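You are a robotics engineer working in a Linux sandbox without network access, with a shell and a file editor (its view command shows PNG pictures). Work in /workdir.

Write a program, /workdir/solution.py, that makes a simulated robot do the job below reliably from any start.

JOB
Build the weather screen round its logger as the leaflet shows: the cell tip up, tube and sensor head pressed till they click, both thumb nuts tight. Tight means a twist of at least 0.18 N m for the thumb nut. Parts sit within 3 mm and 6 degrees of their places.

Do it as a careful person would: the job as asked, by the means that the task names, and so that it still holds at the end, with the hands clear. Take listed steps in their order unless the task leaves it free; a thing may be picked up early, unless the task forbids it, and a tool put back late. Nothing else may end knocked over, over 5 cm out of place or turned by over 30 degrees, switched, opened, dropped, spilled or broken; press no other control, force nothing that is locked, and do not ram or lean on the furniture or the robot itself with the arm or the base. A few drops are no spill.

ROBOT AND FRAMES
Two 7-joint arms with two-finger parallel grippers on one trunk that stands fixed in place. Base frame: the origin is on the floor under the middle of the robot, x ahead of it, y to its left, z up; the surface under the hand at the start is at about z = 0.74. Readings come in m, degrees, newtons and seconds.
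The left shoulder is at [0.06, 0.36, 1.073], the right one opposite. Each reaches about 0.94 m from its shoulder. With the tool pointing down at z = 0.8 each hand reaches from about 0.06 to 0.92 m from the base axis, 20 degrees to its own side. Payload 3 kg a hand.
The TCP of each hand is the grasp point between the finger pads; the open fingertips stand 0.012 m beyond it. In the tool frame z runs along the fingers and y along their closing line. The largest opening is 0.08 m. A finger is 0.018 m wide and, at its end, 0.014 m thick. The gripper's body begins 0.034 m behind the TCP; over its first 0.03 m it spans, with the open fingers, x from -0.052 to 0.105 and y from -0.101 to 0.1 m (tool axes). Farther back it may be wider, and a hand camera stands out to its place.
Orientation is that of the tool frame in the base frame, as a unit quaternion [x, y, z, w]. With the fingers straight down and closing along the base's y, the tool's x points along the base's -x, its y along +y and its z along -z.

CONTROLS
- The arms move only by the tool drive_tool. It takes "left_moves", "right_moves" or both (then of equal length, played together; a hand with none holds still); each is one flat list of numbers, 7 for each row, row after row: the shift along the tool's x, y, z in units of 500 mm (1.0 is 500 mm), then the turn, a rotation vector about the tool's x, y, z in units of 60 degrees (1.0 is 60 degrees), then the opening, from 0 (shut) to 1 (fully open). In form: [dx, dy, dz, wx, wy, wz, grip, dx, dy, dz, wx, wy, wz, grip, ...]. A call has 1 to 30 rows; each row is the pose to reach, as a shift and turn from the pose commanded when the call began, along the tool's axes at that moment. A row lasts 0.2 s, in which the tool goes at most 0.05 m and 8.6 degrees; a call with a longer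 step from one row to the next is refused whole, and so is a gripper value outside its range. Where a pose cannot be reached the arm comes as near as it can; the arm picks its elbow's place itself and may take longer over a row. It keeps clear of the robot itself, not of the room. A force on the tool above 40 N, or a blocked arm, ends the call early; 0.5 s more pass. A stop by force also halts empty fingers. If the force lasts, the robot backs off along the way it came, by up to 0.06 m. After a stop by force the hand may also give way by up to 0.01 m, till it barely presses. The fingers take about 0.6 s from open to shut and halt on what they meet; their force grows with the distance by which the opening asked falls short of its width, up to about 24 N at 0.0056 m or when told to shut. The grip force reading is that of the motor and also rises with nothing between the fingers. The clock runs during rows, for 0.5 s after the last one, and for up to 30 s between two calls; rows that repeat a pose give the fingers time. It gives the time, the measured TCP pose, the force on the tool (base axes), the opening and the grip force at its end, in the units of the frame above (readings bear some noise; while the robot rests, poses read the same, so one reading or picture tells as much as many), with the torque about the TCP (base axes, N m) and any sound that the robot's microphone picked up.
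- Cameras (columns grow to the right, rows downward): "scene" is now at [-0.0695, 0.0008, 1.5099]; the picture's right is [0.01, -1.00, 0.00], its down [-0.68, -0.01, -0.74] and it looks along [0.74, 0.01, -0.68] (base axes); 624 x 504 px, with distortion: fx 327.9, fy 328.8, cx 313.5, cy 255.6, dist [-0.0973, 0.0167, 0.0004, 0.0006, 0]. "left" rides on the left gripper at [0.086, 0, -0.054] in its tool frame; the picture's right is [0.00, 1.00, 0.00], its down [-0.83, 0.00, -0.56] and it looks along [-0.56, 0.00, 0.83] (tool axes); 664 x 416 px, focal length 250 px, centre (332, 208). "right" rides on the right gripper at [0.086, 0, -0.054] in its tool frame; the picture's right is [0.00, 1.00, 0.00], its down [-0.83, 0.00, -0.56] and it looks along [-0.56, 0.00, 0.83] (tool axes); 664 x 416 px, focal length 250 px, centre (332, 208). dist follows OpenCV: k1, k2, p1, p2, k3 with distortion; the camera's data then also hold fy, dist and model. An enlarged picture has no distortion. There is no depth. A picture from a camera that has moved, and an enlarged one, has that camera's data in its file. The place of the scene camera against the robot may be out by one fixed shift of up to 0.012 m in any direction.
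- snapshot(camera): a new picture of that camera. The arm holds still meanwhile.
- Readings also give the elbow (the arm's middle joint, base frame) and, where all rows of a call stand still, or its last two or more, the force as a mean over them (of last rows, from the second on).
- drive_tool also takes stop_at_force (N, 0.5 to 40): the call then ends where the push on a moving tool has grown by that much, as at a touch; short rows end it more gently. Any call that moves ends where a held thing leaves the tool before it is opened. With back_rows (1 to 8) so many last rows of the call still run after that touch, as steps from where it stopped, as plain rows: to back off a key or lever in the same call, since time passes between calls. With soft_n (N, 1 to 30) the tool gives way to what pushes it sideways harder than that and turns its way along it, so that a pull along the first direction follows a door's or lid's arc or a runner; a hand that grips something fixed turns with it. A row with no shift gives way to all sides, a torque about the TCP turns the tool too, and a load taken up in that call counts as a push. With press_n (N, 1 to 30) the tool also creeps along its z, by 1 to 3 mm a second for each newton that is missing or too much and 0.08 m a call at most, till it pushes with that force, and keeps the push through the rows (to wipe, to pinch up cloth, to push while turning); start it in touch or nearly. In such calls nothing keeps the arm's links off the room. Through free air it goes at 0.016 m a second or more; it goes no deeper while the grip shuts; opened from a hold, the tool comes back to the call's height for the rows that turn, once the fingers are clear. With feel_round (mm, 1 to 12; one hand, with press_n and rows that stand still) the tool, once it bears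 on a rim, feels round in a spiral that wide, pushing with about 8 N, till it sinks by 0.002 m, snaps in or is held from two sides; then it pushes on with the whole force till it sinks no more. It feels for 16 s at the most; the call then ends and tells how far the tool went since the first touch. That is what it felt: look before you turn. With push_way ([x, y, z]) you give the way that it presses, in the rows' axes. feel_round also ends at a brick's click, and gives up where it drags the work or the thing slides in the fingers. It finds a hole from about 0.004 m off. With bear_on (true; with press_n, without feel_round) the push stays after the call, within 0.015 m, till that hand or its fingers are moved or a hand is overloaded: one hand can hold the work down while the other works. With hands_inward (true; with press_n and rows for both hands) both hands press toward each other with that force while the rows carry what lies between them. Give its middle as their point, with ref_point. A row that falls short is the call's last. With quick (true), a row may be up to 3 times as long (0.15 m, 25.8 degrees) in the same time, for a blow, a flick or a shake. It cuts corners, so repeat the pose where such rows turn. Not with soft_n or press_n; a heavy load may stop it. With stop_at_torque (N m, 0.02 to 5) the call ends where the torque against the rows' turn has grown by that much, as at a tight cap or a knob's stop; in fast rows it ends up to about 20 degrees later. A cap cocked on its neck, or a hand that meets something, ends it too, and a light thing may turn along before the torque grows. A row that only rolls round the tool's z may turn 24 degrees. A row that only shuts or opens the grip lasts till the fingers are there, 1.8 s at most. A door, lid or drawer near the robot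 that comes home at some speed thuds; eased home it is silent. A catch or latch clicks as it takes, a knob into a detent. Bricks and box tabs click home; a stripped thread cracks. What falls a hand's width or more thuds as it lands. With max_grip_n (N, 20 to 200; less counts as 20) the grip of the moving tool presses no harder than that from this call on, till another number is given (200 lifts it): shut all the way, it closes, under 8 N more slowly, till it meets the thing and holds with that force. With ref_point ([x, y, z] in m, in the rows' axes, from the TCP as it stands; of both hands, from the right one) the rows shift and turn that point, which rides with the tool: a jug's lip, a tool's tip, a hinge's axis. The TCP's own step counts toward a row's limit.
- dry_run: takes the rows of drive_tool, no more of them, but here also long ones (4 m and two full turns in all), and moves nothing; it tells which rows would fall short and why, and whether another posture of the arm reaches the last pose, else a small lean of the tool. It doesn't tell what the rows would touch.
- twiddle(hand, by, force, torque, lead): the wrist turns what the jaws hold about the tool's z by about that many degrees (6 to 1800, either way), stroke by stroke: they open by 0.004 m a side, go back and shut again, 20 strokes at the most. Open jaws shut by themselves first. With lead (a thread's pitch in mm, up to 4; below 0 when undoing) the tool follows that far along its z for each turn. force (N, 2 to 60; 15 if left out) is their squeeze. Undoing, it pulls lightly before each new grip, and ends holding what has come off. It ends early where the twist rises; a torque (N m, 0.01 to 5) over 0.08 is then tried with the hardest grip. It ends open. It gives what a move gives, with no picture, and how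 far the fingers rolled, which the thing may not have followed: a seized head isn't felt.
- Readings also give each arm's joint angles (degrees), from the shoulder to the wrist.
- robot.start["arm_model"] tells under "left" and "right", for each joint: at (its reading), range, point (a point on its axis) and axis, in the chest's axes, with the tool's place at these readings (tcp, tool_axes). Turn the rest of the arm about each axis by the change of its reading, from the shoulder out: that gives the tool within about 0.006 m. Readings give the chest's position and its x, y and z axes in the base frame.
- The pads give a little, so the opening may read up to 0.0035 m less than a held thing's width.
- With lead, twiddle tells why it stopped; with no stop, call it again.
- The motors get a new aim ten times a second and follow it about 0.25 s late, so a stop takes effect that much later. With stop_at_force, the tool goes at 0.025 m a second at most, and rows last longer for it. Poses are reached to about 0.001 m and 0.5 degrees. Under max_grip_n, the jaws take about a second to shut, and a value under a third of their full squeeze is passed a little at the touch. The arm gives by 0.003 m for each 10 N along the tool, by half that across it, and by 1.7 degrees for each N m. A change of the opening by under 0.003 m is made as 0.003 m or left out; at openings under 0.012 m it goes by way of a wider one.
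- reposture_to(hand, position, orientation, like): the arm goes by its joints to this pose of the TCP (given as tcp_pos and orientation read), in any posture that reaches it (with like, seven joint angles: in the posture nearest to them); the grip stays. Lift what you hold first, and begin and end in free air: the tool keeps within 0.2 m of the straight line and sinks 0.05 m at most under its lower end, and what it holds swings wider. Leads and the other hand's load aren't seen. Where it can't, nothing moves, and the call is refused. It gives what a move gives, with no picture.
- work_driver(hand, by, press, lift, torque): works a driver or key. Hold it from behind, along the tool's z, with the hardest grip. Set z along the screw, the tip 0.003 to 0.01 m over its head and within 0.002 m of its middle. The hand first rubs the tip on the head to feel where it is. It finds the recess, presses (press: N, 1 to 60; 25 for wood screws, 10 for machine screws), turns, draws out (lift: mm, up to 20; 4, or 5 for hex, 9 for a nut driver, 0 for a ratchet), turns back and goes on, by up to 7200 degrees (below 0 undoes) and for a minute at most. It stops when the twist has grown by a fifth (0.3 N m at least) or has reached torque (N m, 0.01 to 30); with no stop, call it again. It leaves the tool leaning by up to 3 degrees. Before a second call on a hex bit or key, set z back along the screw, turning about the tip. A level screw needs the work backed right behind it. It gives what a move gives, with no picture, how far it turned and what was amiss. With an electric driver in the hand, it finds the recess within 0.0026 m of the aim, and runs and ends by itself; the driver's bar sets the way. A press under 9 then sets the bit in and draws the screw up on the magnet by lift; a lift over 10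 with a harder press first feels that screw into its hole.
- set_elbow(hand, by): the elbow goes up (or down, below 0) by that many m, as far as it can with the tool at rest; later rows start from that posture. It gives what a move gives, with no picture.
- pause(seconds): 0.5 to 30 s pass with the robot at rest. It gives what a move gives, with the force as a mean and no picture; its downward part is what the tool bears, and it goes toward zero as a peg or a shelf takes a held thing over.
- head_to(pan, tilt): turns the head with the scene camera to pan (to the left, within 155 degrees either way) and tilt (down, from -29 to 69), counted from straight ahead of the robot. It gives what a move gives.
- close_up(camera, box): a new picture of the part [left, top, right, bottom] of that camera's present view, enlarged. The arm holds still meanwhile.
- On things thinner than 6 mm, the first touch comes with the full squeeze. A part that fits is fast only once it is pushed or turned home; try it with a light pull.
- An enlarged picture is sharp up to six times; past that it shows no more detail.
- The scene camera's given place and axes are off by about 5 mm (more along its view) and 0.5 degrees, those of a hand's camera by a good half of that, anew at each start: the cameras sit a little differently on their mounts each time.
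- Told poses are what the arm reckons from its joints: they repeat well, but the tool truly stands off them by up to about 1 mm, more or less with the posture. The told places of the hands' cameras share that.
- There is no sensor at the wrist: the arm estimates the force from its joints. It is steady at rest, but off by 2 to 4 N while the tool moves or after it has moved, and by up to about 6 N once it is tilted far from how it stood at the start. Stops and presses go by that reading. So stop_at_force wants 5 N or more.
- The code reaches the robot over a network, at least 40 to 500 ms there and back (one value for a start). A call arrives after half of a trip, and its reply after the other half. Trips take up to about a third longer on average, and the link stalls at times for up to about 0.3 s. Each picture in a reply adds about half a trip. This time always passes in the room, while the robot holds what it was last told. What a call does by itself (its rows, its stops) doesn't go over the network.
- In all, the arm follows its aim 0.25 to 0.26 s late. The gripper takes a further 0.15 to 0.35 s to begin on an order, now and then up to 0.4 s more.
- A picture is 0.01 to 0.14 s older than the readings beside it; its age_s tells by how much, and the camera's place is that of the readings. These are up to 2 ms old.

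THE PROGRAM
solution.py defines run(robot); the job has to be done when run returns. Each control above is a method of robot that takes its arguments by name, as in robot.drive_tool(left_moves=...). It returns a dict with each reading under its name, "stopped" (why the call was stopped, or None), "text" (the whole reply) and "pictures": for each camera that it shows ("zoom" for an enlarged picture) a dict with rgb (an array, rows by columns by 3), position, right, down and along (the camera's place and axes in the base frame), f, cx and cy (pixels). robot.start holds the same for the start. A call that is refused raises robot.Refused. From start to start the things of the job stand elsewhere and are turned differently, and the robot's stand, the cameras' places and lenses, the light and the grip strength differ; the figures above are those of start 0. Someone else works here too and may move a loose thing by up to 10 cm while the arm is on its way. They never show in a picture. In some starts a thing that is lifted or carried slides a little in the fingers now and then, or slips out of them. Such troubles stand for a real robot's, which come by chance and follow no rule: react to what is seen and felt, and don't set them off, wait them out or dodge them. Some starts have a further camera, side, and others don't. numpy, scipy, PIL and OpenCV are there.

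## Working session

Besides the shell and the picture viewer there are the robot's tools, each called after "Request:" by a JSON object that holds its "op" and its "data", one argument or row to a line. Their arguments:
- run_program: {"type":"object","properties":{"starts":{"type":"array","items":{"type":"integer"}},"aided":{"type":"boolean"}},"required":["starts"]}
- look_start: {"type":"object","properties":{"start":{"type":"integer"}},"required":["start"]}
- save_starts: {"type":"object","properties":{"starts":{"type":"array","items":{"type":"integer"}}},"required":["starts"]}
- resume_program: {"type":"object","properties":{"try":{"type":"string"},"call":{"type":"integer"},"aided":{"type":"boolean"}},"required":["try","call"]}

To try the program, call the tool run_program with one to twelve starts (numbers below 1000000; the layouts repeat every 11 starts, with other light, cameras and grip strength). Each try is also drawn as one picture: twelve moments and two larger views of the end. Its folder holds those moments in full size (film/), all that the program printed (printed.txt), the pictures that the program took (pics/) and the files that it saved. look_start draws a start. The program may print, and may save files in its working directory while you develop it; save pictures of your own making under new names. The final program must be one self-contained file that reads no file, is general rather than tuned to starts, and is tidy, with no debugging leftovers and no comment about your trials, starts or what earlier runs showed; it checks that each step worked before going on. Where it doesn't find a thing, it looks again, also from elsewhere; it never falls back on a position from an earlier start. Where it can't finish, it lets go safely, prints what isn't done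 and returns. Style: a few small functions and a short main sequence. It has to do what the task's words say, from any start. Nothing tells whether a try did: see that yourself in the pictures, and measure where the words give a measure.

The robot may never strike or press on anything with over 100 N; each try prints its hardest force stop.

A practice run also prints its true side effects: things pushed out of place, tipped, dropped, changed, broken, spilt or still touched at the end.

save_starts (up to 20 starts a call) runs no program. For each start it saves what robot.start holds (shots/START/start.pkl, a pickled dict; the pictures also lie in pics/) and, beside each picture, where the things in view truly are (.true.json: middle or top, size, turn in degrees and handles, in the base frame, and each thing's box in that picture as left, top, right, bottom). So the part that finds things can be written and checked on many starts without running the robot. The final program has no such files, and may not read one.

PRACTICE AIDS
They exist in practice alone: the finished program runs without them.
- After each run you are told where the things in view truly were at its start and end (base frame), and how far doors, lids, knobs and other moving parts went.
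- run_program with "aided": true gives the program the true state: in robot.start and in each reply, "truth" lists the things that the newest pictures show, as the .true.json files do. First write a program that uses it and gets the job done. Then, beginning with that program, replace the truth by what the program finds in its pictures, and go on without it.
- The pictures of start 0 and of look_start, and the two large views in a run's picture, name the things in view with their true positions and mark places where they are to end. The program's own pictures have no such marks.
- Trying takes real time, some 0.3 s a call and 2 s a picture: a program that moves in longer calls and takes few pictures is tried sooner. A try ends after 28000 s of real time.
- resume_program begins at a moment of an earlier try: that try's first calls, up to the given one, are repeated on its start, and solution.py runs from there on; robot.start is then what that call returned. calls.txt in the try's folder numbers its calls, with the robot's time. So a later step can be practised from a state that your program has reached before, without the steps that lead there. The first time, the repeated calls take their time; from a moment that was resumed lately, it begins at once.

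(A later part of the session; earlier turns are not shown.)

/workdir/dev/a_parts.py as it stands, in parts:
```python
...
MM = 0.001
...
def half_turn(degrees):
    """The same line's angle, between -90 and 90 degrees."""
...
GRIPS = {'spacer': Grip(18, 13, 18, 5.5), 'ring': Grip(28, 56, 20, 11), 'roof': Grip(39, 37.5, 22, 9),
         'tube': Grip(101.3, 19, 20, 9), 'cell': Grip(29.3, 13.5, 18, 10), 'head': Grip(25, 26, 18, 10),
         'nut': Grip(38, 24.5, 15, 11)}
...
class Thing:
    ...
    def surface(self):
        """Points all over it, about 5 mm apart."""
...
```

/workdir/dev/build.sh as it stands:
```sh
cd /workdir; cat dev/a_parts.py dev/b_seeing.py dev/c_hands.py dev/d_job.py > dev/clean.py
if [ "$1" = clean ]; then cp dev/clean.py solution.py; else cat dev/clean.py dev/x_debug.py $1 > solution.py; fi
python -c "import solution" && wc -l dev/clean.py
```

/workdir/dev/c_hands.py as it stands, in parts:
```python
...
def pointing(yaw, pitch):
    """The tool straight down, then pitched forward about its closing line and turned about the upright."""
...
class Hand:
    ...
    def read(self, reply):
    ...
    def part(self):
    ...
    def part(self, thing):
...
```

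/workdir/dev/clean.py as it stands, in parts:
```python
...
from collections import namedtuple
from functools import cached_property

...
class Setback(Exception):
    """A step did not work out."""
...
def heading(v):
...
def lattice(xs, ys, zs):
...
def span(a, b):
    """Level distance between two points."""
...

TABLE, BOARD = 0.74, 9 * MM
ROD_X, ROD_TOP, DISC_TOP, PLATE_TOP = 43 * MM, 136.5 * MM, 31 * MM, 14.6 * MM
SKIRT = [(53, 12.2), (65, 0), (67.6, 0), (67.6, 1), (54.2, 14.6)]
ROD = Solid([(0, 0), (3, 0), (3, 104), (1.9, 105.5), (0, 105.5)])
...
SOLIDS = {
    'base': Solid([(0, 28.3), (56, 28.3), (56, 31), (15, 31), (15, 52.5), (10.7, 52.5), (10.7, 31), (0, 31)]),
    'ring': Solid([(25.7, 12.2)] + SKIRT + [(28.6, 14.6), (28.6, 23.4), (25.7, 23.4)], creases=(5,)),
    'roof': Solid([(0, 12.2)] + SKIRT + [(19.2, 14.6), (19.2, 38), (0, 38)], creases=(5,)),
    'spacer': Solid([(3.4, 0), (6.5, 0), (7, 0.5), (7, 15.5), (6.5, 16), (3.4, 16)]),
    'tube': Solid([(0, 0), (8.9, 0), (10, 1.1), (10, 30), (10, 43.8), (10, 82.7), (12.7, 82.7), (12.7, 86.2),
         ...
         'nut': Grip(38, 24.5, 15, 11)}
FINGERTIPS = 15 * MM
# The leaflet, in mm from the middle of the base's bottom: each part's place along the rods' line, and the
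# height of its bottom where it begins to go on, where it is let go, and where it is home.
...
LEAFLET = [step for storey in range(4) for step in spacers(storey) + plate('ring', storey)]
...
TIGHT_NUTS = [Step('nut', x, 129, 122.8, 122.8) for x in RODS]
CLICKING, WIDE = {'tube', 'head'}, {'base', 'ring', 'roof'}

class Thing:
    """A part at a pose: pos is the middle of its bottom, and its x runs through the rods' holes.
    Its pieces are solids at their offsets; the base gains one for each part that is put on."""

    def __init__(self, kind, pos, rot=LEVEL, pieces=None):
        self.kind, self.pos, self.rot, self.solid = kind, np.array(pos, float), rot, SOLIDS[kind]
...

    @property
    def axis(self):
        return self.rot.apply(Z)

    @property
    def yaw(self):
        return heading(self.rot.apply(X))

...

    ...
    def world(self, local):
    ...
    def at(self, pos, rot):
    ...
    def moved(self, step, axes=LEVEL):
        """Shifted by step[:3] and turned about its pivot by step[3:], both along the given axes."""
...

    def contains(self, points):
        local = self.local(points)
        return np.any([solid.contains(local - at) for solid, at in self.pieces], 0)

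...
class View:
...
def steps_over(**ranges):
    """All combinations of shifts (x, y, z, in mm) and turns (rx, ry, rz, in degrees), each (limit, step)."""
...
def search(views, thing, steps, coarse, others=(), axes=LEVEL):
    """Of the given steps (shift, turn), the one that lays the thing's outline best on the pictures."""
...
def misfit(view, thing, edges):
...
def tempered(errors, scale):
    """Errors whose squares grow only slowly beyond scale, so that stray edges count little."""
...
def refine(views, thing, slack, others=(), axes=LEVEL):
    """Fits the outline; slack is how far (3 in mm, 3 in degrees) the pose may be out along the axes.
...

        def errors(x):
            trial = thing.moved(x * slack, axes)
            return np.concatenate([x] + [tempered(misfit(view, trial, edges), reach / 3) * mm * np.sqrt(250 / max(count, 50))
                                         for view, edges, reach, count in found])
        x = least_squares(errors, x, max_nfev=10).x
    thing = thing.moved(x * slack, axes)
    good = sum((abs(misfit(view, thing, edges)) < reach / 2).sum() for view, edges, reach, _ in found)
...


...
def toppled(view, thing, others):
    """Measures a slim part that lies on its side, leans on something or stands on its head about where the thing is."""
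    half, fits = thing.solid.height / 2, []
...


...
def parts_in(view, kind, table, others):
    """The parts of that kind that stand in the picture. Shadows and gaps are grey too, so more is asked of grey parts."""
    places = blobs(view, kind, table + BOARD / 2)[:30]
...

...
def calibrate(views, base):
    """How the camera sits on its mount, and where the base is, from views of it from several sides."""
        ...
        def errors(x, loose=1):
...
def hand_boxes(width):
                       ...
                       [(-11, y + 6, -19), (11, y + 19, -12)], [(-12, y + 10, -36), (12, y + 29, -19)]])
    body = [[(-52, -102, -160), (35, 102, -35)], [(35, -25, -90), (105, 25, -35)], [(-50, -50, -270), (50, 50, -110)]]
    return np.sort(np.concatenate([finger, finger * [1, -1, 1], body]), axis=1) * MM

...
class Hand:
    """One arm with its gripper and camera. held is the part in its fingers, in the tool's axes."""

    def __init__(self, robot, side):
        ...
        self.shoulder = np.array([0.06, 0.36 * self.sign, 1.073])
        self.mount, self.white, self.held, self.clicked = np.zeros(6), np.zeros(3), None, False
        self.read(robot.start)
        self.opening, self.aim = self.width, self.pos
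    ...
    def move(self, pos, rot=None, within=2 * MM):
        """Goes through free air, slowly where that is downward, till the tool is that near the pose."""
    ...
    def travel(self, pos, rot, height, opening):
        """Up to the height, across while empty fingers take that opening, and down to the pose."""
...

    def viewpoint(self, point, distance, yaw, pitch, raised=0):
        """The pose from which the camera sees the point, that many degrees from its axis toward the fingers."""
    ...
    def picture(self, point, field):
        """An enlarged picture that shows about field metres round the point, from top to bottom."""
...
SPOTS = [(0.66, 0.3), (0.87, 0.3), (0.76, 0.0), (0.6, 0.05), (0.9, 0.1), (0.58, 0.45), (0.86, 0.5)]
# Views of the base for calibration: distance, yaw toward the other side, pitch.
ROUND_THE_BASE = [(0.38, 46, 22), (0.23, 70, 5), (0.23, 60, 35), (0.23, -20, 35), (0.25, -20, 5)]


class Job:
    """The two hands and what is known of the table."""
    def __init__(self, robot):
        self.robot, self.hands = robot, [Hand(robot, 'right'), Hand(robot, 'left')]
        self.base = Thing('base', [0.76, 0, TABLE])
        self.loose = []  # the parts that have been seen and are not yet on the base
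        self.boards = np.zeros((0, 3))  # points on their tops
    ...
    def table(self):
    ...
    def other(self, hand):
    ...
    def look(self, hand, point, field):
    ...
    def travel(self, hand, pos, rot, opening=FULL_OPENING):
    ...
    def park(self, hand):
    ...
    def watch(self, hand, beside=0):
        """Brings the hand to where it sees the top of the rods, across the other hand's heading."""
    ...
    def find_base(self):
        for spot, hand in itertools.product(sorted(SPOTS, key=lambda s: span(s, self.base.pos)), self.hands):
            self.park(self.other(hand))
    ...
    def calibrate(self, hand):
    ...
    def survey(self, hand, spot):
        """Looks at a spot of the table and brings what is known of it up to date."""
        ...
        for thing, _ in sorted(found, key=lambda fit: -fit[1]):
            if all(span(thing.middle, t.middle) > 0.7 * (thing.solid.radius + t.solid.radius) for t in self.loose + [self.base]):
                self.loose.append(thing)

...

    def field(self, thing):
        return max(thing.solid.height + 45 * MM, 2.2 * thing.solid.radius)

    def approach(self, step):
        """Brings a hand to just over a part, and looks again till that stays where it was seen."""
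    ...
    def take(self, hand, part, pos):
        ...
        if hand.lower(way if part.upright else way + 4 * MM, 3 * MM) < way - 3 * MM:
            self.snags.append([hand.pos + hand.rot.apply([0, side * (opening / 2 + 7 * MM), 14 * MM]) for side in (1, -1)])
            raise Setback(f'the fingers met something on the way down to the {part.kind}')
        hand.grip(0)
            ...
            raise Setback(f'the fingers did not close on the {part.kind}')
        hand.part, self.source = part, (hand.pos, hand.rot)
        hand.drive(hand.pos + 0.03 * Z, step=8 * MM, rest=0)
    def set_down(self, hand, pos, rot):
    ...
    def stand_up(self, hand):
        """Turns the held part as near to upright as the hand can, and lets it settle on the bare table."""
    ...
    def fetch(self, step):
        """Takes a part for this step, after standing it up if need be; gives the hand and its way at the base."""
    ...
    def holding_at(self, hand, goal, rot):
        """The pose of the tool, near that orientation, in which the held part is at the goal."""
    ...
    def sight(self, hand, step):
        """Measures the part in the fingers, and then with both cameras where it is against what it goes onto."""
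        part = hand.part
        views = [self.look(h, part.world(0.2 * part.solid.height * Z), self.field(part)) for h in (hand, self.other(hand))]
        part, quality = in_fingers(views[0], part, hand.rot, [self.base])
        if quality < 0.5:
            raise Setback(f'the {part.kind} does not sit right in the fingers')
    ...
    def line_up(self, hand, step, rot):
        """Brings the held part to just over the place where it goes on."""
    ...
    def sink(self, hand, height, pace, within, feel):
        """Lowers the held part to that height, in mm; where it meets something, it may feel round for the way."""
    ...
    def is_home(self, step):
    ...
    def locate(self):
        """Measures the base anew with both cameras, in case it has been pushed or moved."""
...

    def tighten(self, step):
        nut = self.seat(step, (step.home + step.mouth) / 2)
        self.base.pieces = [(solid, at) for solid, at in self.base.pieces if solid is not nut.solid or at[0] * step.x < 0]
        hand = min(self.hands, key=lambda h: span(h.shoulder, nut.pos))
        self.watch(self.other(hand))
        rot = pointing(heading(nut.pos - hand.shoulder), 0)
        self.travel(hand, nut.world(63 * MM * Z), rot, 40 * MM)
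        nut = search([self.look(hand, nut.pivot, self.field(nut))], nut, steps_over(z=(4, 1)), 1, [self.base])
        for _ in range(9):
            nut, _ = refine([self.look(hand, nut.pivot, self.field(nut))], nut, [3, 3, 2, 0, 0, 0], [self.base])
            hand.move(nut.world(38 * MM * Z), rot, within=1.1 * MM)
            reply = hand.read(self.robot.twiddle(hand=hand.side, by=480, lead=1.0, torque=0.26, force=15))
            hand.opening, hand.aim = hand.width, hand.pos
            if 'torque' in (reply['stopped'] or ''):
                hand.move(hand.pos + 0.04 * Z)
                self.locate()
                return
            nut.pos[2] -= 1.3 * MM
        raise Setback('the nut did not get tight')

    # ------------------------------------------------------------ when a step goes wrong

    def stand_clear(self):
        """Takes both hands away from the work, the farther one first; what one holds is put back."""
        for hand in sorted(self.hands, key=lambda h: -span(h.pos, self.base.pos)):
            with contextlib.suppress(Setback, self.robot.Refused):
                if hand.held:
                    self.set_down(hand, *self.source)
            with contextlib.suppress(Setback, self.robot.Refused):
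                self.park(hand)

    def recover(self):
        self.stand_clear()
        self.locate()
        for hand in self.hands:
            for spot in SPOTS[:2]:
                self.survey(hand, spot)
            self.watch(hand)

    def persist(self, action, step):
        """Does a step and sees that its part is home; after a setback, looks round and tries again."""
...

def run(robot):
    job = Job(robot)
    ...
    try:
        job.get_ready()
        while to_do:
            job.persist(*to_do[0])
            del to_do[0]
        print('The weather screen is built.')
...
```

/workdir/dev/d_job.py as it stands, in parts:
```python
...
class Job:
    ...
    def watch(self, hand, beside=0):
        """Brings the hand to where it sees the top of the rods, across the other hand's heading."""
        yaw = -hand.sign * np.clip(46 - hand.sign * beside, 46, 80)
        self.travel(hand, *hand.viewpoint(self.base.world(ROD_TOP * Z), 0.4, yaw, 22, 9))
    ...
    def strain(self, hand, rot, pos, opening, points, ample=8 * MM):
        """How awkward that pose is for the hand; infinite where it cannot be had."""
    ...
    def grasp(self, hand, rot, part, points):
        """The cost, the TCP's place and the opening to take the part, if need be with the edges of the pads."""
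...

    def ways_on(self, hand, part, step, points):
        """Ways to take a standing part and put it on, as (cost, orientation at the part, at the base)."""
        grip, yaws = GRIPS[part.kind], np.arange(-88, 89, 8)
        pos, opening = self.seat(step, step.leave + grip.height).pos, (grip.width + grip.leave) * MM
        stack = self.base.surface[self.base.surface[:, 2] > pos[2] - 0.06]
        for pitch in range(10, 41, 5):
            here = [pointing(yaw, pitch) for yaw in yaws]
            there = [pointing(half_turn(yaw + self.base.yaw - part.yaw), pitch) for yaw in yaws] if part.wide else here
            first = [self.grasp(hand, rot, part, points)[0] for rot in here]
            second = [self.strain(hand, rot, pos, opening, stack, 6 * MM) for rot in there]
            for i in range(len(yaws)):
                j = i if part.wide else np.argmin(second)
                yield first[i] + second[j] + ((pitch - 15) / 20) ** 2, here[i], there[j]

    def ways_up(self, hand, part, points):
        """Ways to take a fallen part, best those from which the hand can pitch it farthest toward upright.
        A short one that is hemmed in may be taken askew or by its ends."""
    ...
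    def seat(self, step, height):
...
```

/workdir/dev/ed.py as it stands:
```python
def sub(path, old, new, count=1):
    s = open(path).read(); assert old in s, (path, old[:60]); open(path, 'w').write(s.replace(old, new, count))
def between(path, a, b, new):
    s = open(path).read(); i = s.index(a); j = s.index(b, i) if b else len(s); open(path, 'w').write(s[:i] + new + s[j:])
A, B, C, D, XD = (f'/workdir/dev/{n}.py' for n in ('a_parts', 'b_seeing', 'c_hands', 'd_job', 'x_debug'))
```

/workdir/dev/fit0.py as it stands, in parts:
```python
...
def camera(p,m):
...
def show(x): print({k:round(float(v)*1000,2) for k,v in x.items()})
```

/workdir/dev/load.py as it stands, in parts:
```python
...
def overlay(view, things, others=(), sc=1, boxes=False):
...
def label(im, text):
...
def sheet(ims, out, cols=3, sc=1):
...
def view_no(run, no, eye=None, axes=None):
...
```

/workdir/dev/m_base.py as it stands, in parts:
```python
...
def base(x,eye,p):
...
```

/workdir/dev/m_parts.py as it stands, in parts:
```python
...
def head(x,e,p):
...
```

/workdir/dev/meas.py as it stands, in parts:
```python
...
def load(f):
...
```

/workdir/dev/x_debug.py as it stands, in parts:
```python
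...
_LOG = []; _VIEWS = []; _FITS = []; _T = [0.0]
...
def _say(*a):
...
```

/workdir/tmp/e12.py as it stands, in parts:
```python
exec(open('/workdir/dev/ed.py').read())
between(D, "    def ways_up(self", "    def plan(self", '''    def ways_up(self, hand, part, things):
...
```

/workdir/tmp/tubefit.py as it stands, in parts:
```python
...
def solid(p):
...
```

```bash
cd /workdir && python - <<'E'
exec(open('dev/ed.py').read())
sub(D, "np.clip(46 - hand.sign * beside, 46, 80)", "np.clip(46 - hand.sign * beside, 32, 80)")
between(D, "    def ways_on(", "    def ways_up(", '''    def ways_on(self, hand, part, step, points):
        """Ways to take a standing part and put it on, as (cost, orientation at the part, at the base).
        Its holes tell how a plate has to be turned; other parts go on best square to the rods' line."""
        grip, yaws = GRIPS[part.kind], np.arange(-88, 89, 8)
        pos, opening = self.seat(step, step.leave + grip.height).pos, (grip.width + grip.leave) * MM
        stack = self.base.surface[self.base.surface[:, 2] > pos[2] - 0.06]
        for pitch in range(10, 41, 5):
            here = [pointing(yaw, pitch) for yaw in yaws]
            there = [pointing(yaw, pitch) for yaw in half_turn(yaws + self.base.yaw - (part.yaw if part.wide else 90))]
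            first = [self.grasp(hand, rot, part, points)[0] for rot in here]
            second = [self.strain(hand, rot, pos, opening, stack, 6 * MM) for rot in there]
            for i in range(len(yaws)):
                j = i if part.wide else np.argmin(second + (yaws / 15) ** 2)
                yield first[i] + second[j] + ((pitch - 15) / 20) ** 2, here[i], there[j]

''')
E
for r in 039_start77 039_start75; do timeout 500 python tmp/pl.py $r & done; wait; sh dev/build.sh; f() { awk "/STEP $2 /{p=1} /STEP $(($2+1)) /{p=0} p" runs/$1/log.txt | grep -v "in_fingers\|height_of" | sed 's/\["stopped.*//' | cut -c1-130 | tr -s ' ' | head -$3; }; f 039_start71 8 30; f 039_start72 8 30 | grep -v align
```

```text
039_start75 | 21s | 2230 | 0sp (-8,10)(0,10)>(0,10)(-12,10) | 1sp (-8,10)(0,10)>(0,10)(-12,10) | 3sp (-8,10)(0,10)>(0,10)(-12,10) | 4sp (-8,10)(0,10)>(0,10)(-12,10) | 6sp (-8,10)(0,10)>(0,10)(-11,10) | 7sp (-8,10)(0,10)>(0,10)(-11,10) | 9sp (0,10)(0,10)>(0,10)(-12,10) | 10sp (-8,10)(0,10)>(0,10)(-12,10) | 12tu (0,15)(0,15)>(0,15)(-11,15) | 13ce (8,10)(16,10)>(8,10)(-11,10) | 14he (0,15)(0,15)>(0,15)(-11,15) | 15sp (0,10)(48,10)>(0,10)(-11,10) | 16sp (0,15)(40,15)>(0,15)(-11,15) | 18nu (0,15)(0,15)>(0,15)(-11,15) | 19nu (0,15)(0,15)>(0,15)(-11,15)
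039_start77 | 22s | 2473 | 0sp (0,10)(0,10)>(0,15)(16,15) | 1sp (0,10)(0,10)>(0,10)(16,10) | 3sp (0,10)(0,10)>(0,10)(16,10) | 4sp (0,15)(0,15)>(0,15)(16,15) | 6sp (0,10)(0,10)>(0,10)(16,10) | 7sp (0,10)(0,10)>(0,10)(16,10) | 9sp (0,15)(-8,15)>(0,15)(16,15) | 10sp (0,10)(0,10)>(0,10)(16,10) | 12tu (0,10)(0,10)>(0,15)(16,15) | 14he (0,15)(8,15)>(0,15)(16,15) | 15sp (0,15)(-32,15)>(0,15)(16,15) | 16sp (0,15)(-40,15)>(0,10)(16,10) | 18nu (0,15)(0,15)>(0,15)(16,15) | 19nu (0,15)(0,15)>(0,15)(16,15)
1216 dev/clean.py
 387.7 STEP 8 Step(kind='ring', x=0, mouth=124.3, leave=85.5, home=71.6) call 216 q3 [-19, -13]
 387.7 plan ring [673.4 340.3 739.2] tilt [0. 0.] yaw 87.3 ('left', '(32,15)', '(36,15)')
 400.5 fit162 v[57] standing q=0.71 ring [672.2 339.6 739.7] tilt [0. 0.] yaw 87.3
 404.6 lower 14.7 -> 13.7
 414.8 fit167 v[58] align q=0.46 base [745.2 -8. 738.4] tilt [0. 0.] yaw -88.9
 414.8 fit168 v[59] align q=0.70 base [746.6 -8. 739.5] tilt [0. 0.] yaw -88.9
 414.8 fit169 v[58] align q=0.94 base [746. -7.8 739.7] tilt [0. 0.] yaw -88.9
 414.8 fit170 v[59] align q=0.62 base [746. -7.8 739.7] tilt [0. 0.] yaw -88.9
 414.8 fit171 v[58, 59] anchor q=0.84 base [745.8 -7.8 739.9] tilt [0. 0.] yaw -89.2
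 414.8 fit172 v[58] align q=0.78 ring [746.5 -7. 890.3] tilt [ 0.2 -0.7] yaw 91.0
 414.8 fit173 v[59] align q=0.80 ring [745.9 -7.2 889.2] tilt [ 0.2 -0.7] yaw 91.0
 414.8 sight: shift [-0.3 -0.4 1.5] in base [ -0.4 -0. 150.3] dyaw 1.0 w 55.8
 420.7 #232 left [747.1 -7.6 893.7] w 55.4 F [0.1, 1.5, -0.9] 
 420.7 lower 9.4 -> 2.2
 423.7 fit178 v[60] align q=0.50 base [745.3 -8.2 738.3] tilt [0. 0.] yaw -89.2
 423.7 fit179 v[61] align q=0.77 base [746.5 -8. 739.5] tilt [0. 0.] yaw -89.2
 423.7 fit180 v[60] align q=1.00 base [746. -7.9 739.6] tilt [0. 0.] yaw -89.2
 423.7 fit181 v[61] align q=0.82 base [745.8 -7.7 739.8] tilt [0. 0.] yaw -89.2
 423.7 fit182 v[60, 61] anchor q=0.93 base [746. -7.8 739.7] tilt [0. 0.] yaw -89.3
 423.7 fit183 v[60] align q=0.74 ring [746.4 -7.2 885.7] tilt [1.3 1.5] yaw 90.7
 423.7 fit184 v[61] align q=0.82 ring [746.3 -7.6 884.6] tilt [1.3 1.5] yaw 90.7
 423.7 sight: shift [ 0.8 0.6 -3.1] in base [ -0.5 0.4 145.5] dyaw 3.9 w 55.4
 427.0 fit189 v[62] align q=0.55 base [745.5 -8.1 738.8] tilt [0. 0.] yaw -89.3
 427.0 fit190 v[63] align q=0.80 base [746.5 -8. 739.5] tilt [0. 0.] yaw -89.3
 427.0 fit191 v[62] align q=0.97 base [746. -7.9 739.7] tilt [0. 0.] yaw -89.3
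 427.0 fit192 v[63] align q=0.91 base [745.9 -7.8 739.7] tilt [0. 0.] yaw -89.3
 427.0 fit193 v[62, 63] anchor q=0.92 base [746. -7.8 739.7] tilt [0. 0.] yaw -89.3
 427.0 fit194 v[62] align q=0.78 ring [746.6 -7.8 888.5] tilt [ 0.2 -0.1] yaw 90.8
 427.0 fit195 v[63] align q=0.76 ring [746.3 -8.1 887.7] tilt [ 0.2 -0.1] yaw 90.8
 427.0 sight: shift [ 0.1 0.1 -0.2] in base [ 0.1 0.4 148.5] dyaw 0.9 w 55.4
 361.4 STEP 8 Step(kind='ring', x=0, mouth=124.3, leave=85.5, home=71.6) call 210 q3 [-14, -42]
 361.4 plan ring [667.4 338.3 740.3] tilt [0. 0.] yaw 82.4 ('left', '(-40,10)', '(-22,10)')
 371.5 fit134 v[51] standing q=0.78 ring [666.2 338.2 741.4] tilt [0. 0.] yaw 82.4
 375.3 lower 15.0 -> 15.1
 384.9 fit143 v[52, 53] anchor q=0.77 base [789. -18.6 741. ] tilt [0. 0.] yaw -78.7
 384.9 sight: shift [ 1. -0.5 0.9] in base [ 0.4 1.3 149.6] dyaw -1.7 w 55.4
 390.4 lower 9.1 -> 6.3
 394.5 fit154 v[54, 55] anchor q=0.74 base [788.7 -18.6 741. ] tilt [0. 0.] yaw -78.7
 394.5 sight: shift [ 0.9 -0.7 -0.1] in base [ 0.6 1.1 148.5] dyaw -0.1 w 55.4
 397.4 fit165 v[56, 57] anchor q=0.78 base [788.7 -18.6 741. ] tilt [0. 0.] yaw -78.7
 397.4 sight: shift [0. 0.4 0. ] in base [ 0. -0. 148.5] dyaw -0.1 w 55.4
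 402.8 lower 9.3 -> 9.4
```

```bash
cd /workdir && for d in runs/020_* runs/024_* runs/034_* runs/039_*; do n=$(grep -c " survey " $d/log.txt); s=$(grep -c SETBACK $d/log.txt); p=$(grep -c " plan .*('" $d/log.txt); echo -n "$(basename $d | sed s/_start/:/) sv$n sb$s pl$p | "; done
```

```text
020:44 sv25 sb13 pl22 | 020:45 sv20 sb4 pl24 | 020:46 sv24 sb5 pl25 | 020:47 sv4 sb0 pl20 | 020:48 sv4 sb0 pl20 | 020:49 sv84 sb7 pl14 | 020:50 sv24 sb6 pl22 | 020:51 sv4 sb0 pl20 | 020:52 sv12 sb2 pl22 | 020:53 sv105 sb6 pl35 | 020:54 sv8 sb1 pl21 | 020:55 sv24 sb6 pl15 | 024:44 sv8 sb1 pl21 | 024:49 sv5 sb0 pl20 | 024:50 sv4 sb0 pl20 | 024:55 sv9 sb1 pl21 | 034:56 sv4 sb0 pl20 | 034:57 sv121 sb5 pl26 | 034:58 sv4 sb0 pl20 | 034:59 sv4 sb0 pl20 | 034:60 sv4 sb0 pl20 | 034:61 sv10 sb0 pl22 | 034:62 sv8 sb1 pl21 | 034:63 sv8 sb1 pl21 | 034:64 sv4 sb0 pl20 | 034:65 sv4 sb0 pl20 | 034:66 sv16 sb3 pl23 | 034:67 sv4 sb0 pl20 | 039:68 sv4 sb0 pl20 | 039:69 sv8 sb1 pl21 | 039:70 sv5 sb0 pl21 | 039:71 sv8 sb1 pl21 | 039:72 sv4 sb0 pl20 | 039:73 sv4 sb0 pl20 | 039:74 sv4 sb0 pl20 | 039:75 sv4 sb0 pl20 | 039:76 sv8 sb1 pl21 | 039:77 sv4 sb0 pl20 | 039:78 sv4 sb0 pl20 | 
```

```bash
cd /workdir && for r in 039_start70 034_start61 024_start49; do echo $r; grep -B3 " survey " runs/$r/log.txt | awk '$1>90' | sed 's/\] .*spacer(.*/]/' | cut -c1-170 | tr -s ' ' | head -24; done
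```

```text
039_start70
 228.5 STEP 5 Step(kind='ring', x=0, mouth=124.3, leave=85.5, home=53.3) call 152 q3 [-20, -20]
 228.5 plan ring [646.7 178.6 739.2] tilt [0. 0.] yaw -88.3 ('left', '(-32,10)', '(-22,10)')
 239.5 fit104 v[41] standing q=0.06 ring [669.5 195.9 739.3] tilt [0. 0.] yaw -88.3
 243.2 survey v42 left [0.6 0.2]
034_start61
 433.1 fit199 v[69] standing q=0.37 tube [ 964.4 -393.2 750.6] tilt [ 0.2 -0.2] yaw -0.0
 433.1 fit200 v[69] lying q=0.63 tube [ 952.8 -394.8 853.8] tilt [0.8 0.1] yaw -0.1 [ 0. 0. -1.]
 433.1 plan tube [ 952.8 -394.8 853.8] tilt [0.8 0.1] yaw -0.1 None
 438.7 survey v70 right (0.66, 0.3) head(872,-437,751) nut(881,-366,749) nut(930,-340,749) roof(810,-204,740) tube_(953,-395,854) spacer(667,-329,749) spacer(616,-331,750
 438.7 plan tube [ 952.8 -394.8 853.8] tilt [0.8 0.1] yaw -0.1 None
 445.6 survey v71 left (0.66, 0.3) head(872,-437,751) nut(881,-366,749) nut(930,-340,749) roof(810,-204,740) tube_(953,-395,854) spacer(667,-329,749) spacer(616,-331,750)
 452.2 fit203 v[72] standing q=0.54 tube [1041.3 -428.1 741.1] tilt [0.6 0.7] yaw -0.0
 452.2 fit204 v[72] lying q=0.56 tube [1047.1 -425.1 753.5] tilt [-54.7 17. ] yaw -17.7 [-1. 0.3 -0. ]
 452.2 fit205 v[72] standing q=0.77 tube [ 953. -395.2 749.9] tilt [ 0.4 -0.1] yaw 0.0
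 452.2 survey v72 right (0.87, 0.3) spacer(667,-329,749) spacer(616,-331,750) head(872,-437,750) nut(881,-366,749) cell(832,-391,749) nut(930,-341,749) roof(810,-204,740)
 459.9 fit206 v[73] standing q=0.51 tube [ 949.9 -394.6 751.7] tilt [ 3. -0.] yaw 0.0
 459.9 fit207 v[73] lying q=0.67 tube [ 953.1 -394.8 853.3] tilt [0.6 0.2] yaw 0.1 [ 0. 0. -1.]
 459.9 plan tube [ 953.1 -394.8 853.3] tilt [0.6 0.2] yaw 0.1 None
 465.5 survey v74 right (0.66, 0.3) head(872,-437,750) nut(881,-366,749) nut(930,-341,749) roof(810,-204,740) tube_(953,-395,853) cell(834,-391,749) spacer(667,-329,749) 
 465.5 plan tube [ 953.1 -394.8 853.3] tilt [0.6 0.2] yaw 0.1 None
 472.5 survey v75 left (0.66, 0.3) head(872,-437,750) nut(881,-366,749) nut(930,-341,749) roof(810,-204,740) tube_(953,-395,853) cell(834,-391,749) spacer(667,-329,749) s
 479.1 fit211 v[76] lying q=0.54 tube [1090.7 -420.4 756. ] tilt [-45.7 -34.5] yaw -143.6 [-0.8 -0.6 0. ]
 479.1 fit212 v[76] standing q=0.74 tube [ 960.3 -397.7 750.1] tilt [-1.7 0.7] yaw 0.0
 479.1 fit213 v[76] lying q=0.70 tube [ 961.8 -398.3 845.8] tilt [0. 0.2] yaw -0.0 [ 0. 0. -1.]
 479.1 survey v76 right (0.87, 0.3) spacer(667,-329,749) spacer(616,-331,750) head(872,-437,750) nut(881,-366,749) cell(832,-391,749) roof(810,-204,740) nut(930,-340,749)
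024_start49
 478.7 fit187 v[76] height_of q=0.76 cell [745.1 -8.8 851.6] tilt [0.3 0.2] yaw -89.6
 478.7 height 0.0
 478.7 STEP 14 Step(kind='head', x=0, mouth=135.3, leave=117.5, home=117.5) call 334 q3 [-32, -27]
 481.7 survey right (0.66, 0.3) roof(793,-256,740) nut(889,-370,748) spacer(663,-412,749) spacer(613,-410,749) nut(835,-372,749) head(796,-434,750)
```

```bash
cd /workdir && for d in runs/0[1-3]*; do [ -f $d/log.txt ] && awk -v n=$(basename $d) '/ lower /{t=$1} /sight:/{s=$1} /thud/{th=$1} /SETBACK.*slipped/{print n, $4, "dt", $1-t, (s>t?"after sight":""), (th>t?"thud":"")}' $d/log.txt; done; python - <<'E'
import pickle, glob
print({tuple(pickle.load(open(f,'rb'))['chest position']) for f in glob.glob('/workdir/shots/*/start.pkl')})
E
```

```text
016_start35 spacer dt 5  thud
016_start37 ring dt 4.8  thud
016_start38 ring dt 4.9  thud
016_start42 ring dt 5.1  thud
016_start42 nut dt 2.6  
020_start44 spacer dt 2.7  
020_start44 ring dt 9.9  
020_start44 spacer dt 43.6 after sight 
020_start49 ring dt 2.3  
020_start49 ring dt 4.3  
020_start49 ring dt 4.7  
020_start50 ring dt 3.5  
020_start53 ring dt 4.9  
020_start53 spacer dt 4.7  
020_start54 ring dt 3.2  
020_start55 ring dt 3.5  
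024_start55 tube dt 2.9  
034_start57 spacer dt 6.9  thud
034_start62 roof dt 4.1  
034_start63 nut dt 2.9  
034_start66 ring dt 4.5  
034_start66 tube dt 3.3  
034_start66 roof dt 4.9  
039_start76 nut dt 2.6  
{(0.0002, 0.0, 1.0731), (0.0, 0.0, 1.073), (-0.0001, -0.0002, 1.073), (-0.0001, 0.0002, 1.073), (0.0001, 0.0001, 1.0731), (0.0, -0.0001, 1.0729), (0.0002, 0.0, 1.0729), (0.0001, 0.0, 1.073), (0.0, 0.0, 1.0729)}
```

```bash
cd /workdir && mkdir -p dev/v039 && cp dev/[a-d]_*.py dev/v039/ && python - <<'E'
exec(open('dev/ed.py').read())
# ---- parts
sub(A, '''TABLE, BOARD = 0.74, 9 * MM
ROD_X, ROD_TOP, DISC_TOP, PLATE_TOP = 43 * MM, 136.5 * MM, 31 * MM, 14.6 * MM
''', '''TABLE = 0.74  # about where its top is, till that has been measured
BOARD = 9 * MM  # the thickness of the boards that hold the small parts
ROD_X, ROD_TOP, DISC_TOP = 43 * MM, 136.5 * MM, 31 * MM  # on the base, from the middle of its foot
PLATE_TOP = 14.6 * MM  # the flat of a plate, that is, of a ring or the roof
''')
sub(A, "FINGERTIPS = 15 * MM\n", "FINGERTIPS = 15 * MM  # the least height of the TCP over what a part lies on\n")
# ---- seeing
between(B, '''        def errors(x):
            trial = thing.moved''', '''        x = least_squares(errors, x, max_nfev''', '''        def errors(x):
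            trial = thing.moved(x * slack, axes)
            return np.concatenate([x] + [
                tempered(misfit(view, trial, edges), reach / 3) * mm * np.sqrt(250 / max(count, 50))
                for view, edges, reach, count in found])
''')
sub(B, '"""Measures a slim part that lies on its side, leans on something or stands on its head about where the thing is."""',
       '"""Measures a slim part that lies on its side, leans on something or stands on its head."""')
sub(B, '''"""The parts of that kind that stand in the picture. Shadows and gaps are grey too, so more is asked of grey parts."""''',
       '''"""The parts of that kind that stand in the picture. More is asked of grey ones, since shadows are grey too."""''')
# ---- hands
sub(C, '''    """One arm with its gripper and camera. held is the part in its fingers, in the tool's axes."""''',
       '''    """One arm with its gripper and camera."""''')
sub(C, '''        self.mount, self.white, self.held, self.clicked = np.zeros(6), np.zeros(3), None, False
''', '''        self.mount, self.white = np.zeros(6), np.zeros(3)  # of its camera, as in View
        self.held = None  # the part in its fingers, in the tool's axes
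        self.source = None  # the tool's pose when it took that part
        self.clicked = False
''')
# ---- job
sub(D, "        self.base = Thing('base', [0.76, 0, TABLE])\n", "        self.troubles = Setback, robot.Refused, ValueError, cv2.error\n        self.base = Thing('base', TABLE * Z)\n")
sub(D, "sorted(SPOTS, key=lambda s: span(s, self.base.pos))", "sorted(SPOTS, key=lambda spot: spot[1])")
sub(D, '''            if all(span(thing.middle, t.middle) > 0.7 * (thing.solid.radius + t.solid.radius) for t in self.loose + [self.base]):
''', '''            if not any(thing.overlaps(known) for known in self.loose + [self.base]):
''')
sub(A, '''    def contains(self, points):
        local = self.local''', '''    def overlaps(self, other):
        return span(self.middle, other.middle) < 0.7 * (self.solid.radius + other.solid.radius)

    def contains(self, points):
        local = self.local''')
sub(D, '''            self.snags.append([hand.pos + hand.rot.apply([0, side * (opening / 2 + 7 * MM), 14 * MM]) for side in (1, -1)])
''', '''            tips = lattice([0], [opening / 2 + 7 * MM, -opening / 2 - 7 * MM], [14 * MM])
            self.snags.append(hand.pos + hand.rot.apply(tips))
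''')
sub(D, "hand.part, self.source = part,", "hand.part, hand.source = part,")
sub(D, '''        part = hand.part
        views = [self.look(h, part.world(0.2 * part.solid.height * Z), self.field(part)) for h in (hand, self.other(hand))]
''', '''        part = hand.part
        foot = part.world(0.2 * part.solid.height * Z)
        views = [self.look(h, foot, part.field) for h in (hand, self.other(hand))]
''')
sub(D, '''    def field(self, thing):
        return max(thing.solid.height + 45 * MM, 2.2 * thing.solid.radius)

''', '')
s = open(D).read(); import re; open(D, 'w').write(re.sub(r'self\.field\((\w+)\)', r'\1.field', s))
sub(A, '''    @property
    def surface(self):''', '''    @property
    def field(self):
        """How much a close-up of it has to show."""
        return max(self.solid.height + 45 * MM, 2.2 * self.solid.radius)

    @property
    def surface(self):''')
between(D, '    def tighten(', None, '''    def tighten(self, step):
        """Turns the nut down, centring the fingers on it now and then, till it takes the full twist."""
        nut = self.seat(step, (step.home + step.mouth) / 2)
        self.base.pieces = [(s, at) for s, at in self.base.pieces if s is not nut.solid or at[0] * step.x < 0]
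        hand = min(self.hands, key=lambda h: span(h.shoulder, nut.pos))
        self.watch(self.other(hand))
        rot = pointing(heading(nut.pos - hand.shoulder), 0)
        self.travel(hand, nut.world(63 * MM * Z), rot, 40 * MM)
        nut = search([self.look(hand, nut.pivot, nut.field)], nut, steps_over(z=(4, 1)), 1, [self.base])
        for _ in range(9):
            nut, _ = refine([self.look(hand, nut.pivot, nut.field)], nut, [3, 3, 2, 0, 0, 0], [self.base])
            hand.move(nut.grasp(rot)[0], rot, within=1.1 * MM)
            if hand.screw(480):
                hand.move(hand.pos + 0.04 * Z)
                return self.locate()
            nut.pos[2] -= 480 / 360 * LEAD * MM
        raise Setback('the nut did not get tight')

    # ------------------------------------------------------------ when a step goes wrong

    def stand_clear(self):
        """Takes both hands away from the work, the farther one first. What one holds is put back,
        or else on the bare table."""
        for hand in sorted(self.hands, key=lambda h: -span(h.pos, self.base.pos)):
            with contextlib.suppress(*self.troubles):
                if hand.held:
                    self.set_down(hand, *hand.source)
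            with contextlib.suppress(*self.troubles):
                if hand.held:
                    self.stand_up(hand)
                self.park(hand)

    def recover(self):
        self.stand_clear()
        self.locate()
        for hand in self.hands:
            for spot in SPOTS[:2]:
                self.survey(hand, spot)
            self.watch(hand)

    def persist(self, action, step):
        """Does a step and sees that its part is home; after a setback, looks round and tries again."""
        self.snags.clear()
        for attempt in range(ATTEMPTS):
            with contextlib.suppress(*self.troubles * (attempt < ATTEMPTS - 1)):
                if attempt:
                    self.missed.add(step.kind)
                    self.recover()
                if not attempt or step in TIGHT_NUTS or not self.is_home(step):
                    action(step)
                    if not self.is_home(step):
                        raise Setback(f'the {step.kind} is not home')
                return self.base.pieces.append((SOLIDS[step.kind], np.array([step.x, 0, step.home]) * MM))

    def get_ready(self):
        for attempt in range(ATTEMPTS):
            with contextlib.suppress(*self.troubles * (attempt < ATTEMPTS - 1)):
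                self.find_base()
                for hand in self.hands:
                    self.calibrate(hand)
                    for spot in SPOTS[:2]:
                        self.survey(hand, spot)
                return


def run(robot):
    job = Job(robot)
    to_do = [(job.fit, step) for step in LEAFLET] + [(job.tighten, step) for step in TIGHT_NUTS]
    try:
        job.get_ready()
        while to_do:
            job.persist(*to_do[0])
            del to_do[0]
        print('The weather screen is built.')
    except job.troubles as trouble:
        print(f'Stopped: {trouble}. Not done:', ', '.join(f'{action.__name__} {step.kind}' for action, step in to_do))
    job.stand_clear()
''')
between(D, '    def persist(', 'def run(', '''    def persist(self, task):
        """Tries a task till it works; it is told whether it has been tried before."""
        for attempt in range(ATTEMPTS - 1):
            with contextlib.suppress(*self.troubles):
                return task(again=attempt > 0)
        task(again=True)

    def get_ready(self, again):
        """Finds the base, calibrates each camera on it and finds the parts."""
        if again:
            self.stand_clear()
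        self.find_base()
        for hand in self.hands:
            self.calibrate(hand)
            for spot in SPOTS[:2]:
                self.survey(hand, spot)

    def do(self, action, step, again):
        """Does a step and sees that its part is home. After a setback it looks round first."""
        if again:
            self.missed.add(step.kind)
            self.recover()
        if not again or step in TIGHT_NUTS or not self.is_home(step):
            action(step)
            if not self.is_home(step):
                raise Setback(f'the {step.kind} is not home')
        self.base.pieces.append((SOLIDS[step.kind], np.array([step.x, 0, step.home]) * MM))
        self.snags.clear()


''')
sub(D, '''        job.get_ready()
        while to_do:
            job.persist(*to_do[0])
''', '''        job.persist(job.get_ready)
        while to_do:
            job.persist(partial(job.do, *to_do[0]))
''')
sub(A, 'from functools import cached_property', 'from functools import cached_property, partial')
sub(D, '''(0.25, -20, 5)]
''', '''(0.25, -20, 5)]
ATTEMPTS = 5
''')
sub(C, '''    def viewpoint(''', '''    def screw(self, degrees):
        """Turns the nut between the fingers down; says whether it is tight."""
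        reply = self.read(self.robot.twiddle(hand=self.side, by=degrees, lead=LEAD, torque=TWIST, force=15))
        self.opening, self.aim = self.width, self.pos
        return 'torque' in (reply['stopped'] or '')

    def viewpoint(''')
sub(A, '''CLICKING, WIDE =''', '''LEAD, TWIST = 1.0, 0.26  # the thread's pitch in mm, and the twist in N m to which the nuts are taken
CLICKING, WIDE =''')
s = open('dev/r4.py').read(); open('dev/r4.py', 'w').write(s.replace('job.get_ready()', 'job.get_ready(False)'))
E
sh dev/build.sh; awk 'length>120{print FILENAME": "FNR": "length}' dev/clean.py; python -m pyflakes dev/clean.py 2>&1 | head; grep -h "rolled\|torque" runs/039_start78/log.txt | tail -3 | cut -c1-420
```

```text
1238 dev/clean.py
dev/clean.py: 624: 121
python3.13: No module named pyflakes
1065.0    #473 right [775.  -50.  903.7] w 37.8 F [1.2, 0.0, -1.6] ['fingers rolled: 480.0']
1107.3    #476 right [775.1 -50.  900.9] w 38.1 F [1.4, 1.9, -0.7] ['fingers rolled: 480.0']
1146.0    #479 right [775.1 -50.1 901. ] w 38.1 F [0.4, 0.9, -0.4] ['fingers rolled: 294.0', 'stopped: the twist at the wrist rose to the torque asked for']
```

```bash
cd /workdir && python - <<'E'
exec(open('dev/ed.py').read())
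sub(C, "    body = [[(-52, -102, -160), (35, 102, -35)], [(35, -25, -90), (105, 25, -35)], [(-50, -50, -270), (50, 50, -110)]]\n    return np.sort(np.concatenate([finger, finger * [1, -1, 1], body]), axis=1) * MM",
"    body = [[(-52, -102, -160), (35, 102, -35)], [(35, -25, -90), (105, 25, -35)], [(-50, -50, -270), (50, 50, -110)]]\n    return np.sort(np.concatenate([finger, finger * [1, -1, 1], body]), axis=1) * MM")
E
sed -n 624p dev/clean.py; cat > dev/r5.py <<'E'
def _run(robot):
    job = Job(robot); job.get_ready(False)
    rng = np.random.default_rng(int(abs(job.base.pos[0]) * 1e3))
    for step in [LEAFLET[17], LEAFLET[2], LEAFLET[2]]:
        try:
            keep = job.loose; mine = [t for t in keep if t.kind == step.kind and t.axis[2] > 0.999]
            one = mine[rng.integers(len(mine))]; home = [t.pos for t in keep if t.kind == step.kind and t is not one]
            plan = type(job).plan
            job.plan = lambda part, step: None if any(span(part.pos, p) < 0.02 for p in home) else plan(job, part, step)
            hand, rot = job.fetch(step); origin = one.at(one.pos, one.rot), hand.rot
            goal = job.seat(step, 188).pos; f = rng.uniform(0.1, 0.8)
            pos = hand.pos + (goal - hand.pos) * [f, f, 1]
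            hand.move(hand.pos + (pos - hand.pos) * Z); hand.move(pos); hand.grip(0.08); robot.pause(seconds=3)
            _say('DROP', step.kind, hand.pos * 1000)
            job.missed.add(step.kind); job.snags.clear()
            for attempt in range(3):
                try:
                    job.recover(); hand, rot = job.fetch(step); job.line_up(hand, step, rot)
                    print('ok', step.kind, attempt, job.sink(hand, step.mouth - 5, 1.5, 1.5, 0))
                    hand.move(hand.pos + 0.03 * Z); job.set_down(hand, *job.holding_at(hand, *origin)); job.recover(); break
                except Setback as e:
                    if any('within reach' in l for l in _LOG[-2:]): print('lost', step.kind); break
            else: print('failed', step.kind)
        except Setback: print('prep failed')
    job.stand_clear()
E
sh dev/build.sh dev/r5.py
```

```text
            return np.concatenate([x] + [tempered(misfit(v, trial, e), loose * reach / 3) for v, e in zip(views, edges)])
1238 dev/clean.py
```

Request:
{"op": "run_program", "data": {
  "starts": [56,58,59],
  "aided": true
}}

```text
start 56: the program ran to its end; ended at 456 s after 194 calls; force stops 0; side effects: none; picture: runs/040_start56/film.png
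truly, at the start (base frame, m): screen base middle [0.779, -0.007, 0.808], turned -94.0 degrees; louvre ring middle [0.675, 0.17, 0.752], turned -82.0 degrees; louvre ring middle [0.659, 0.363, 0.752], turned -94.0 degrees; louvre ring middle [0.866, 0.173, 0.752], turned -73.0 degrees; louvre ring middle [0.826, 0.351, 0.752], turned -78.0 degrees; screen roof middle [0.807, -0.199, 0.759], turned -79.0 degrees; spacer middle [0.633, -0.134, 0.757], turned -94.0 degrees; spacer middle [0.63, -0.184, 0.757], turned -94.0 degrees; spacer middle [0.626, -0.234, 0.757], turned -94.0 degrees; spacer middle [0.622, -0.284, 0.757], turned -94.0 degrees; spacer middle [0.618, -0.334, 0.757], turned -94.0 degrees; spacer middle [0.683, -0.138, 0.757], turned -94.0 degrees; spacer middle [0.679, -0.188, 0.757], turned -94.0 degrees; spacer middle [0.676, -0.238, 0.757], turned -94.0 degrees; spacer middle [0.672, -0.288, 0.757], turned -94.0 degrees; spacer middle [0.668, -0.337, 0.757], turned -94.0 degrees
truly, at the end (base frame, m): screen base middle [0.779, -0.007, 0.808], turned -94.0 degrees; louvre ring middle [0.675, 0.169, 0.752], turned -82.0 degrees; louvre ring middle [0.692, 0.265, 0.76], turned -94.0 degrees; louvre ring middle [0.866, 0.173, 0.752], turned -73.0 degrees; louvre ring middle [0.826, 0.351, 0.752], turned -78.0 degrees; screen roof middle [0.799, -0.141, 0.766], turned -79.0 degrees; spacer middle [0.633, -0.134, 0.757], turned -94.0 degrees; spacer middle [0.63, -0.184, 0.757], turned -94.0 degrees; spacer middle [0.626, -0.234, 0.757], turned -94.0 degrees; spacer middle [0.622, -0.284, 0.757], turned -94.0 degrees; spacer middle [0.618, -0.334, 0.757], turned -94.0 degrees; spacer middle [0.683, -0.138, 0.757], turned -94.0 degrees; spacer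 middle [0.679, -0.188, 0.757], turned -94.0 degrees; spacer middle [0.676, -0.238, 0.757], turned -94.0 degrees; spacer middle [0.672, -0.288, 0.757], turned -94.0 degrees; spacer middle [0.668, -0.337, 0.757], turned -94.0 degrees
lost roof
lost ring
prep failed
cpu 91 ['SETBACK no roof was found within reach call 113', 'SETBACK no ring was found within reach call 184', 'SETBACK the fingers met something on the way down to the ring call 190']

start 58: the program ran to its end; ended at 505 s after 254 calls; force stops 0; side effects: none; picture: runs/040_start58/film.png
truly, at the start (base frame, m): screen base middle [0.77, -0.018, 0.808], turned -96.0 degrees; louvre ring middle [0.649, 0.16, 0.752], turned -82.0 degrees; louvre ring middle [0.669, 0.332, 0.752], turned -102.0 degrees; louvre ring middle [0.839, 0.166, 0.752], turned -78.0 degrees; louvre ring middle [0.856, 0.367, 0.752], turned -94.0 degrees; screen roof middle [0.848, -0.204, 0.759], turned -90.0 degrees; spacer middle [0.643, -0.163, 0.757], turned -100.0 degrees; spacer middle [0.634, -0.212, 0.757], turned -100.0 degrees; spacer middle [0.625, -0.262, 0.757], turned -100.0 degrees; spacer middle [0.616, -0.311, 0.757], turned -100.0 degrees; spacer middle [0.607, -0.36, 0.757], turned -100.0 degrees; spacer middle [0.693, -0.172, 0.757], turned -100.0 degrees; spacer middle [0.684, -0.221, 0.757], turned -100.0 degrees; spacer middle [0.675, -0.271, 0.757], turned -100.0 degrees; spacer middle [0.666, -0.32, 0.757], turned -100.0 degrees; spacer middle [0.657, -0.369, 0.757], turned -100.0 degrees
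truly, at the end (base frame, m): screen base middle [0.77, -0.018, 0.808], turned -96.0 degrees; louvre ring middle [0.649, 0.16, 0.752], turned -82.0 degrees; louvre ring middle [0.669, 0.332, 0.752], turned -102.0 degrees; louvre ring middle [0.841, 0.166, 0.752], turned -78.0 degrees; louvre ring middle [0.833, 0.264, 0.76], turned -94.0 degrees; screen roof middle [0.731, -0.211, 0.759], turned 104.0 degrees; spacer middle [0.643, -0.163, 0.757], turned -100.0 degrees; spacer middle [0.634, -0.212, 0.757], turned -100.0 degrees; spacer middle [0.625, -0.262, 0.757], turned -100.0 degrees; spacer middle [0.616, -0.311, 0.757], turned -100.0 degrees; spacer middle [0.607, -0.36, 0.757], turned -100.0 degrees; spacer middle [0.692, -0.172, 0.757], turned -100.0 degrees; spacer middle [0.682, -0.222, 0.757], turned -103.0 degrees; spacer middle [0.674, -0.271, 0.757], turned -100.0 degrees; spacer middle [0.666, -0.32, 0.757], turned -100.0 degrees; spacer middle [0.657, -0.369, 0.757], turned -100.0 degrees
lost roof
ok ring 0 True
lost ring
cpu 110 ['SETBACK no roof was found within reach call 114', 'SETBACK no ring was found within reach call 251']

start 59: the program ran to its end; ended at 529 s after 257 calls; force stops 0; side effects: none; picture: runs/040_start59/film.png
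truly, at the start (base frame, m): screen base middle [0.744, -0.012, 0.808], turned -79.0 degrees; louvre ring middle [0.647, 0.179, 0.752], turned -88.0 degrees; louvre ring middle [0.668, 0.364, 0.752], turned -122.0 degrees; louvre ring middle [0.835, 0.158, 0.752], turned -89.0 degrees; louvre ring middle [0.877, 0.33, 0.752], turned -103.0 degrees; screen roof middle [0.846, -0.205, 0.759], turned -105.0 degrees; spacer middle [0.625, -0.188, 0.757], turned -85.0 degrees; spacer middle [0.629, -0.238, 0.757], turned -85.0 degrees; spacer middle [0.634, -0.288, 0.757], turned -85.0 degrees; spacer middle [0.639, -0.337, 0.757], turned -85.0 degrees; spacer middle [0.643, -0.387, 0.757], turned -85.0 degrees; spacer middle [0.675, -0.183, 0.757], turned -85.0 degrees; spacer middle [0.679, -0.233, 0.757], turned -85.0 degrees; spacer middle [0.684, -0.283, 0.757], turned -85.0 degrees; spacer middle [0.688, -0.333, 0.757], turned -85.0 degrees; spacer middle [0.693, -0.383, 0.757], turned -85.0 degrees
truly, at the end (base frame, m): screen base middle [0.744, -0.012, 0.808], turned -79.0 degrees; louvre ring middle [0.647, 0.179, 0.752], turned -88.0 degrees; louvre ring middle [0.698, 0.204, 0.764], turned -119.0 degrees; louvre ring middle [0.761, 0.026, 0.835], turned -95.0 degrees; louvre ring middle [0.877, 0.33, 0.752], turned -103.0 degrees; screen roof middle [0.81, -0.137, 0.766], turned -105.0 degrees; spacer middle [0.625, -0.188, 0.757], turned -85.0 degrees; spacer middle [0.629, -0.238, 0.757], turned -85.0 degrees; spacer middle [0.634, -0.288, 0.757], turned -85.0 degrees; spacer middle [0.639, -0.337, 0.757], turned -85.0 degrees; spacer middle [0.643, -0.387, 0.757], turned -85.0 degrees; spacer middle [0.675, -0.183, 0.757], turned -85.0 degrees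; spacer middle [0.679, -0.233, 0.757], turned -85.0 degrees; spacer middle [0.684, -0.283, 0.757], turned -85.0 degrees; spacer middle [0.688, -0.333, 0.757], turned -85.0 degrees; spacer middle [0.693, -0.383, 0.757], turned -85.0 degrees
lost roof
lost ring
lost ring
cpu 125 ['SETBACK no roof was found within reach call 114', 'SETBACK no ring was found within reach call 185', 'SETBACK no ring was found within reach call 255']
```

```bash
cd /workdir && for s in 56 58 59; do grep "DROP\| survey " runs/040_start$s/log.txt | awk '/DROP/{n=0; printf "\nDROP %s ", $3} /survey/{if(n++<4) printf "%s ", $3}'; done; cat > tmp/s2.py <<'E'
exec(open('/workdir/dev/load.py').read())
sheet([label(overlay(view_no('040_start' + a.split(':')[0], int(a.split(':')[1])), []), a) for a in sys.argv[3:]], '/workdir/tmp/a.png', int(sys.argv[1]), float(sys.argv[2]))
E
```

```text
v6 v7 v13 v14 
DROP roof v18 v19 v20 v21 
DROP ring v39 v40 v41 v42 v6 v7 v13 v14 
DROP roof v18 v19 v20 v21 
DROP ring v39 v40 v41 v42 
DROP ring v55 v56 v57 v58 v6 v7 v13 v14 
DROP roof v18 v19 v20 v21 
DROP ring v39 v40 v41 v42 
DROP ring v60 v61 v62 v63 
```

```bash
cd /workdir && python tmp/s2.py 3 0.6 56:19 56:41 58:18 58:58 59:19 59:41 59:62 59:63 58:57
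```

```text
(no output)
```

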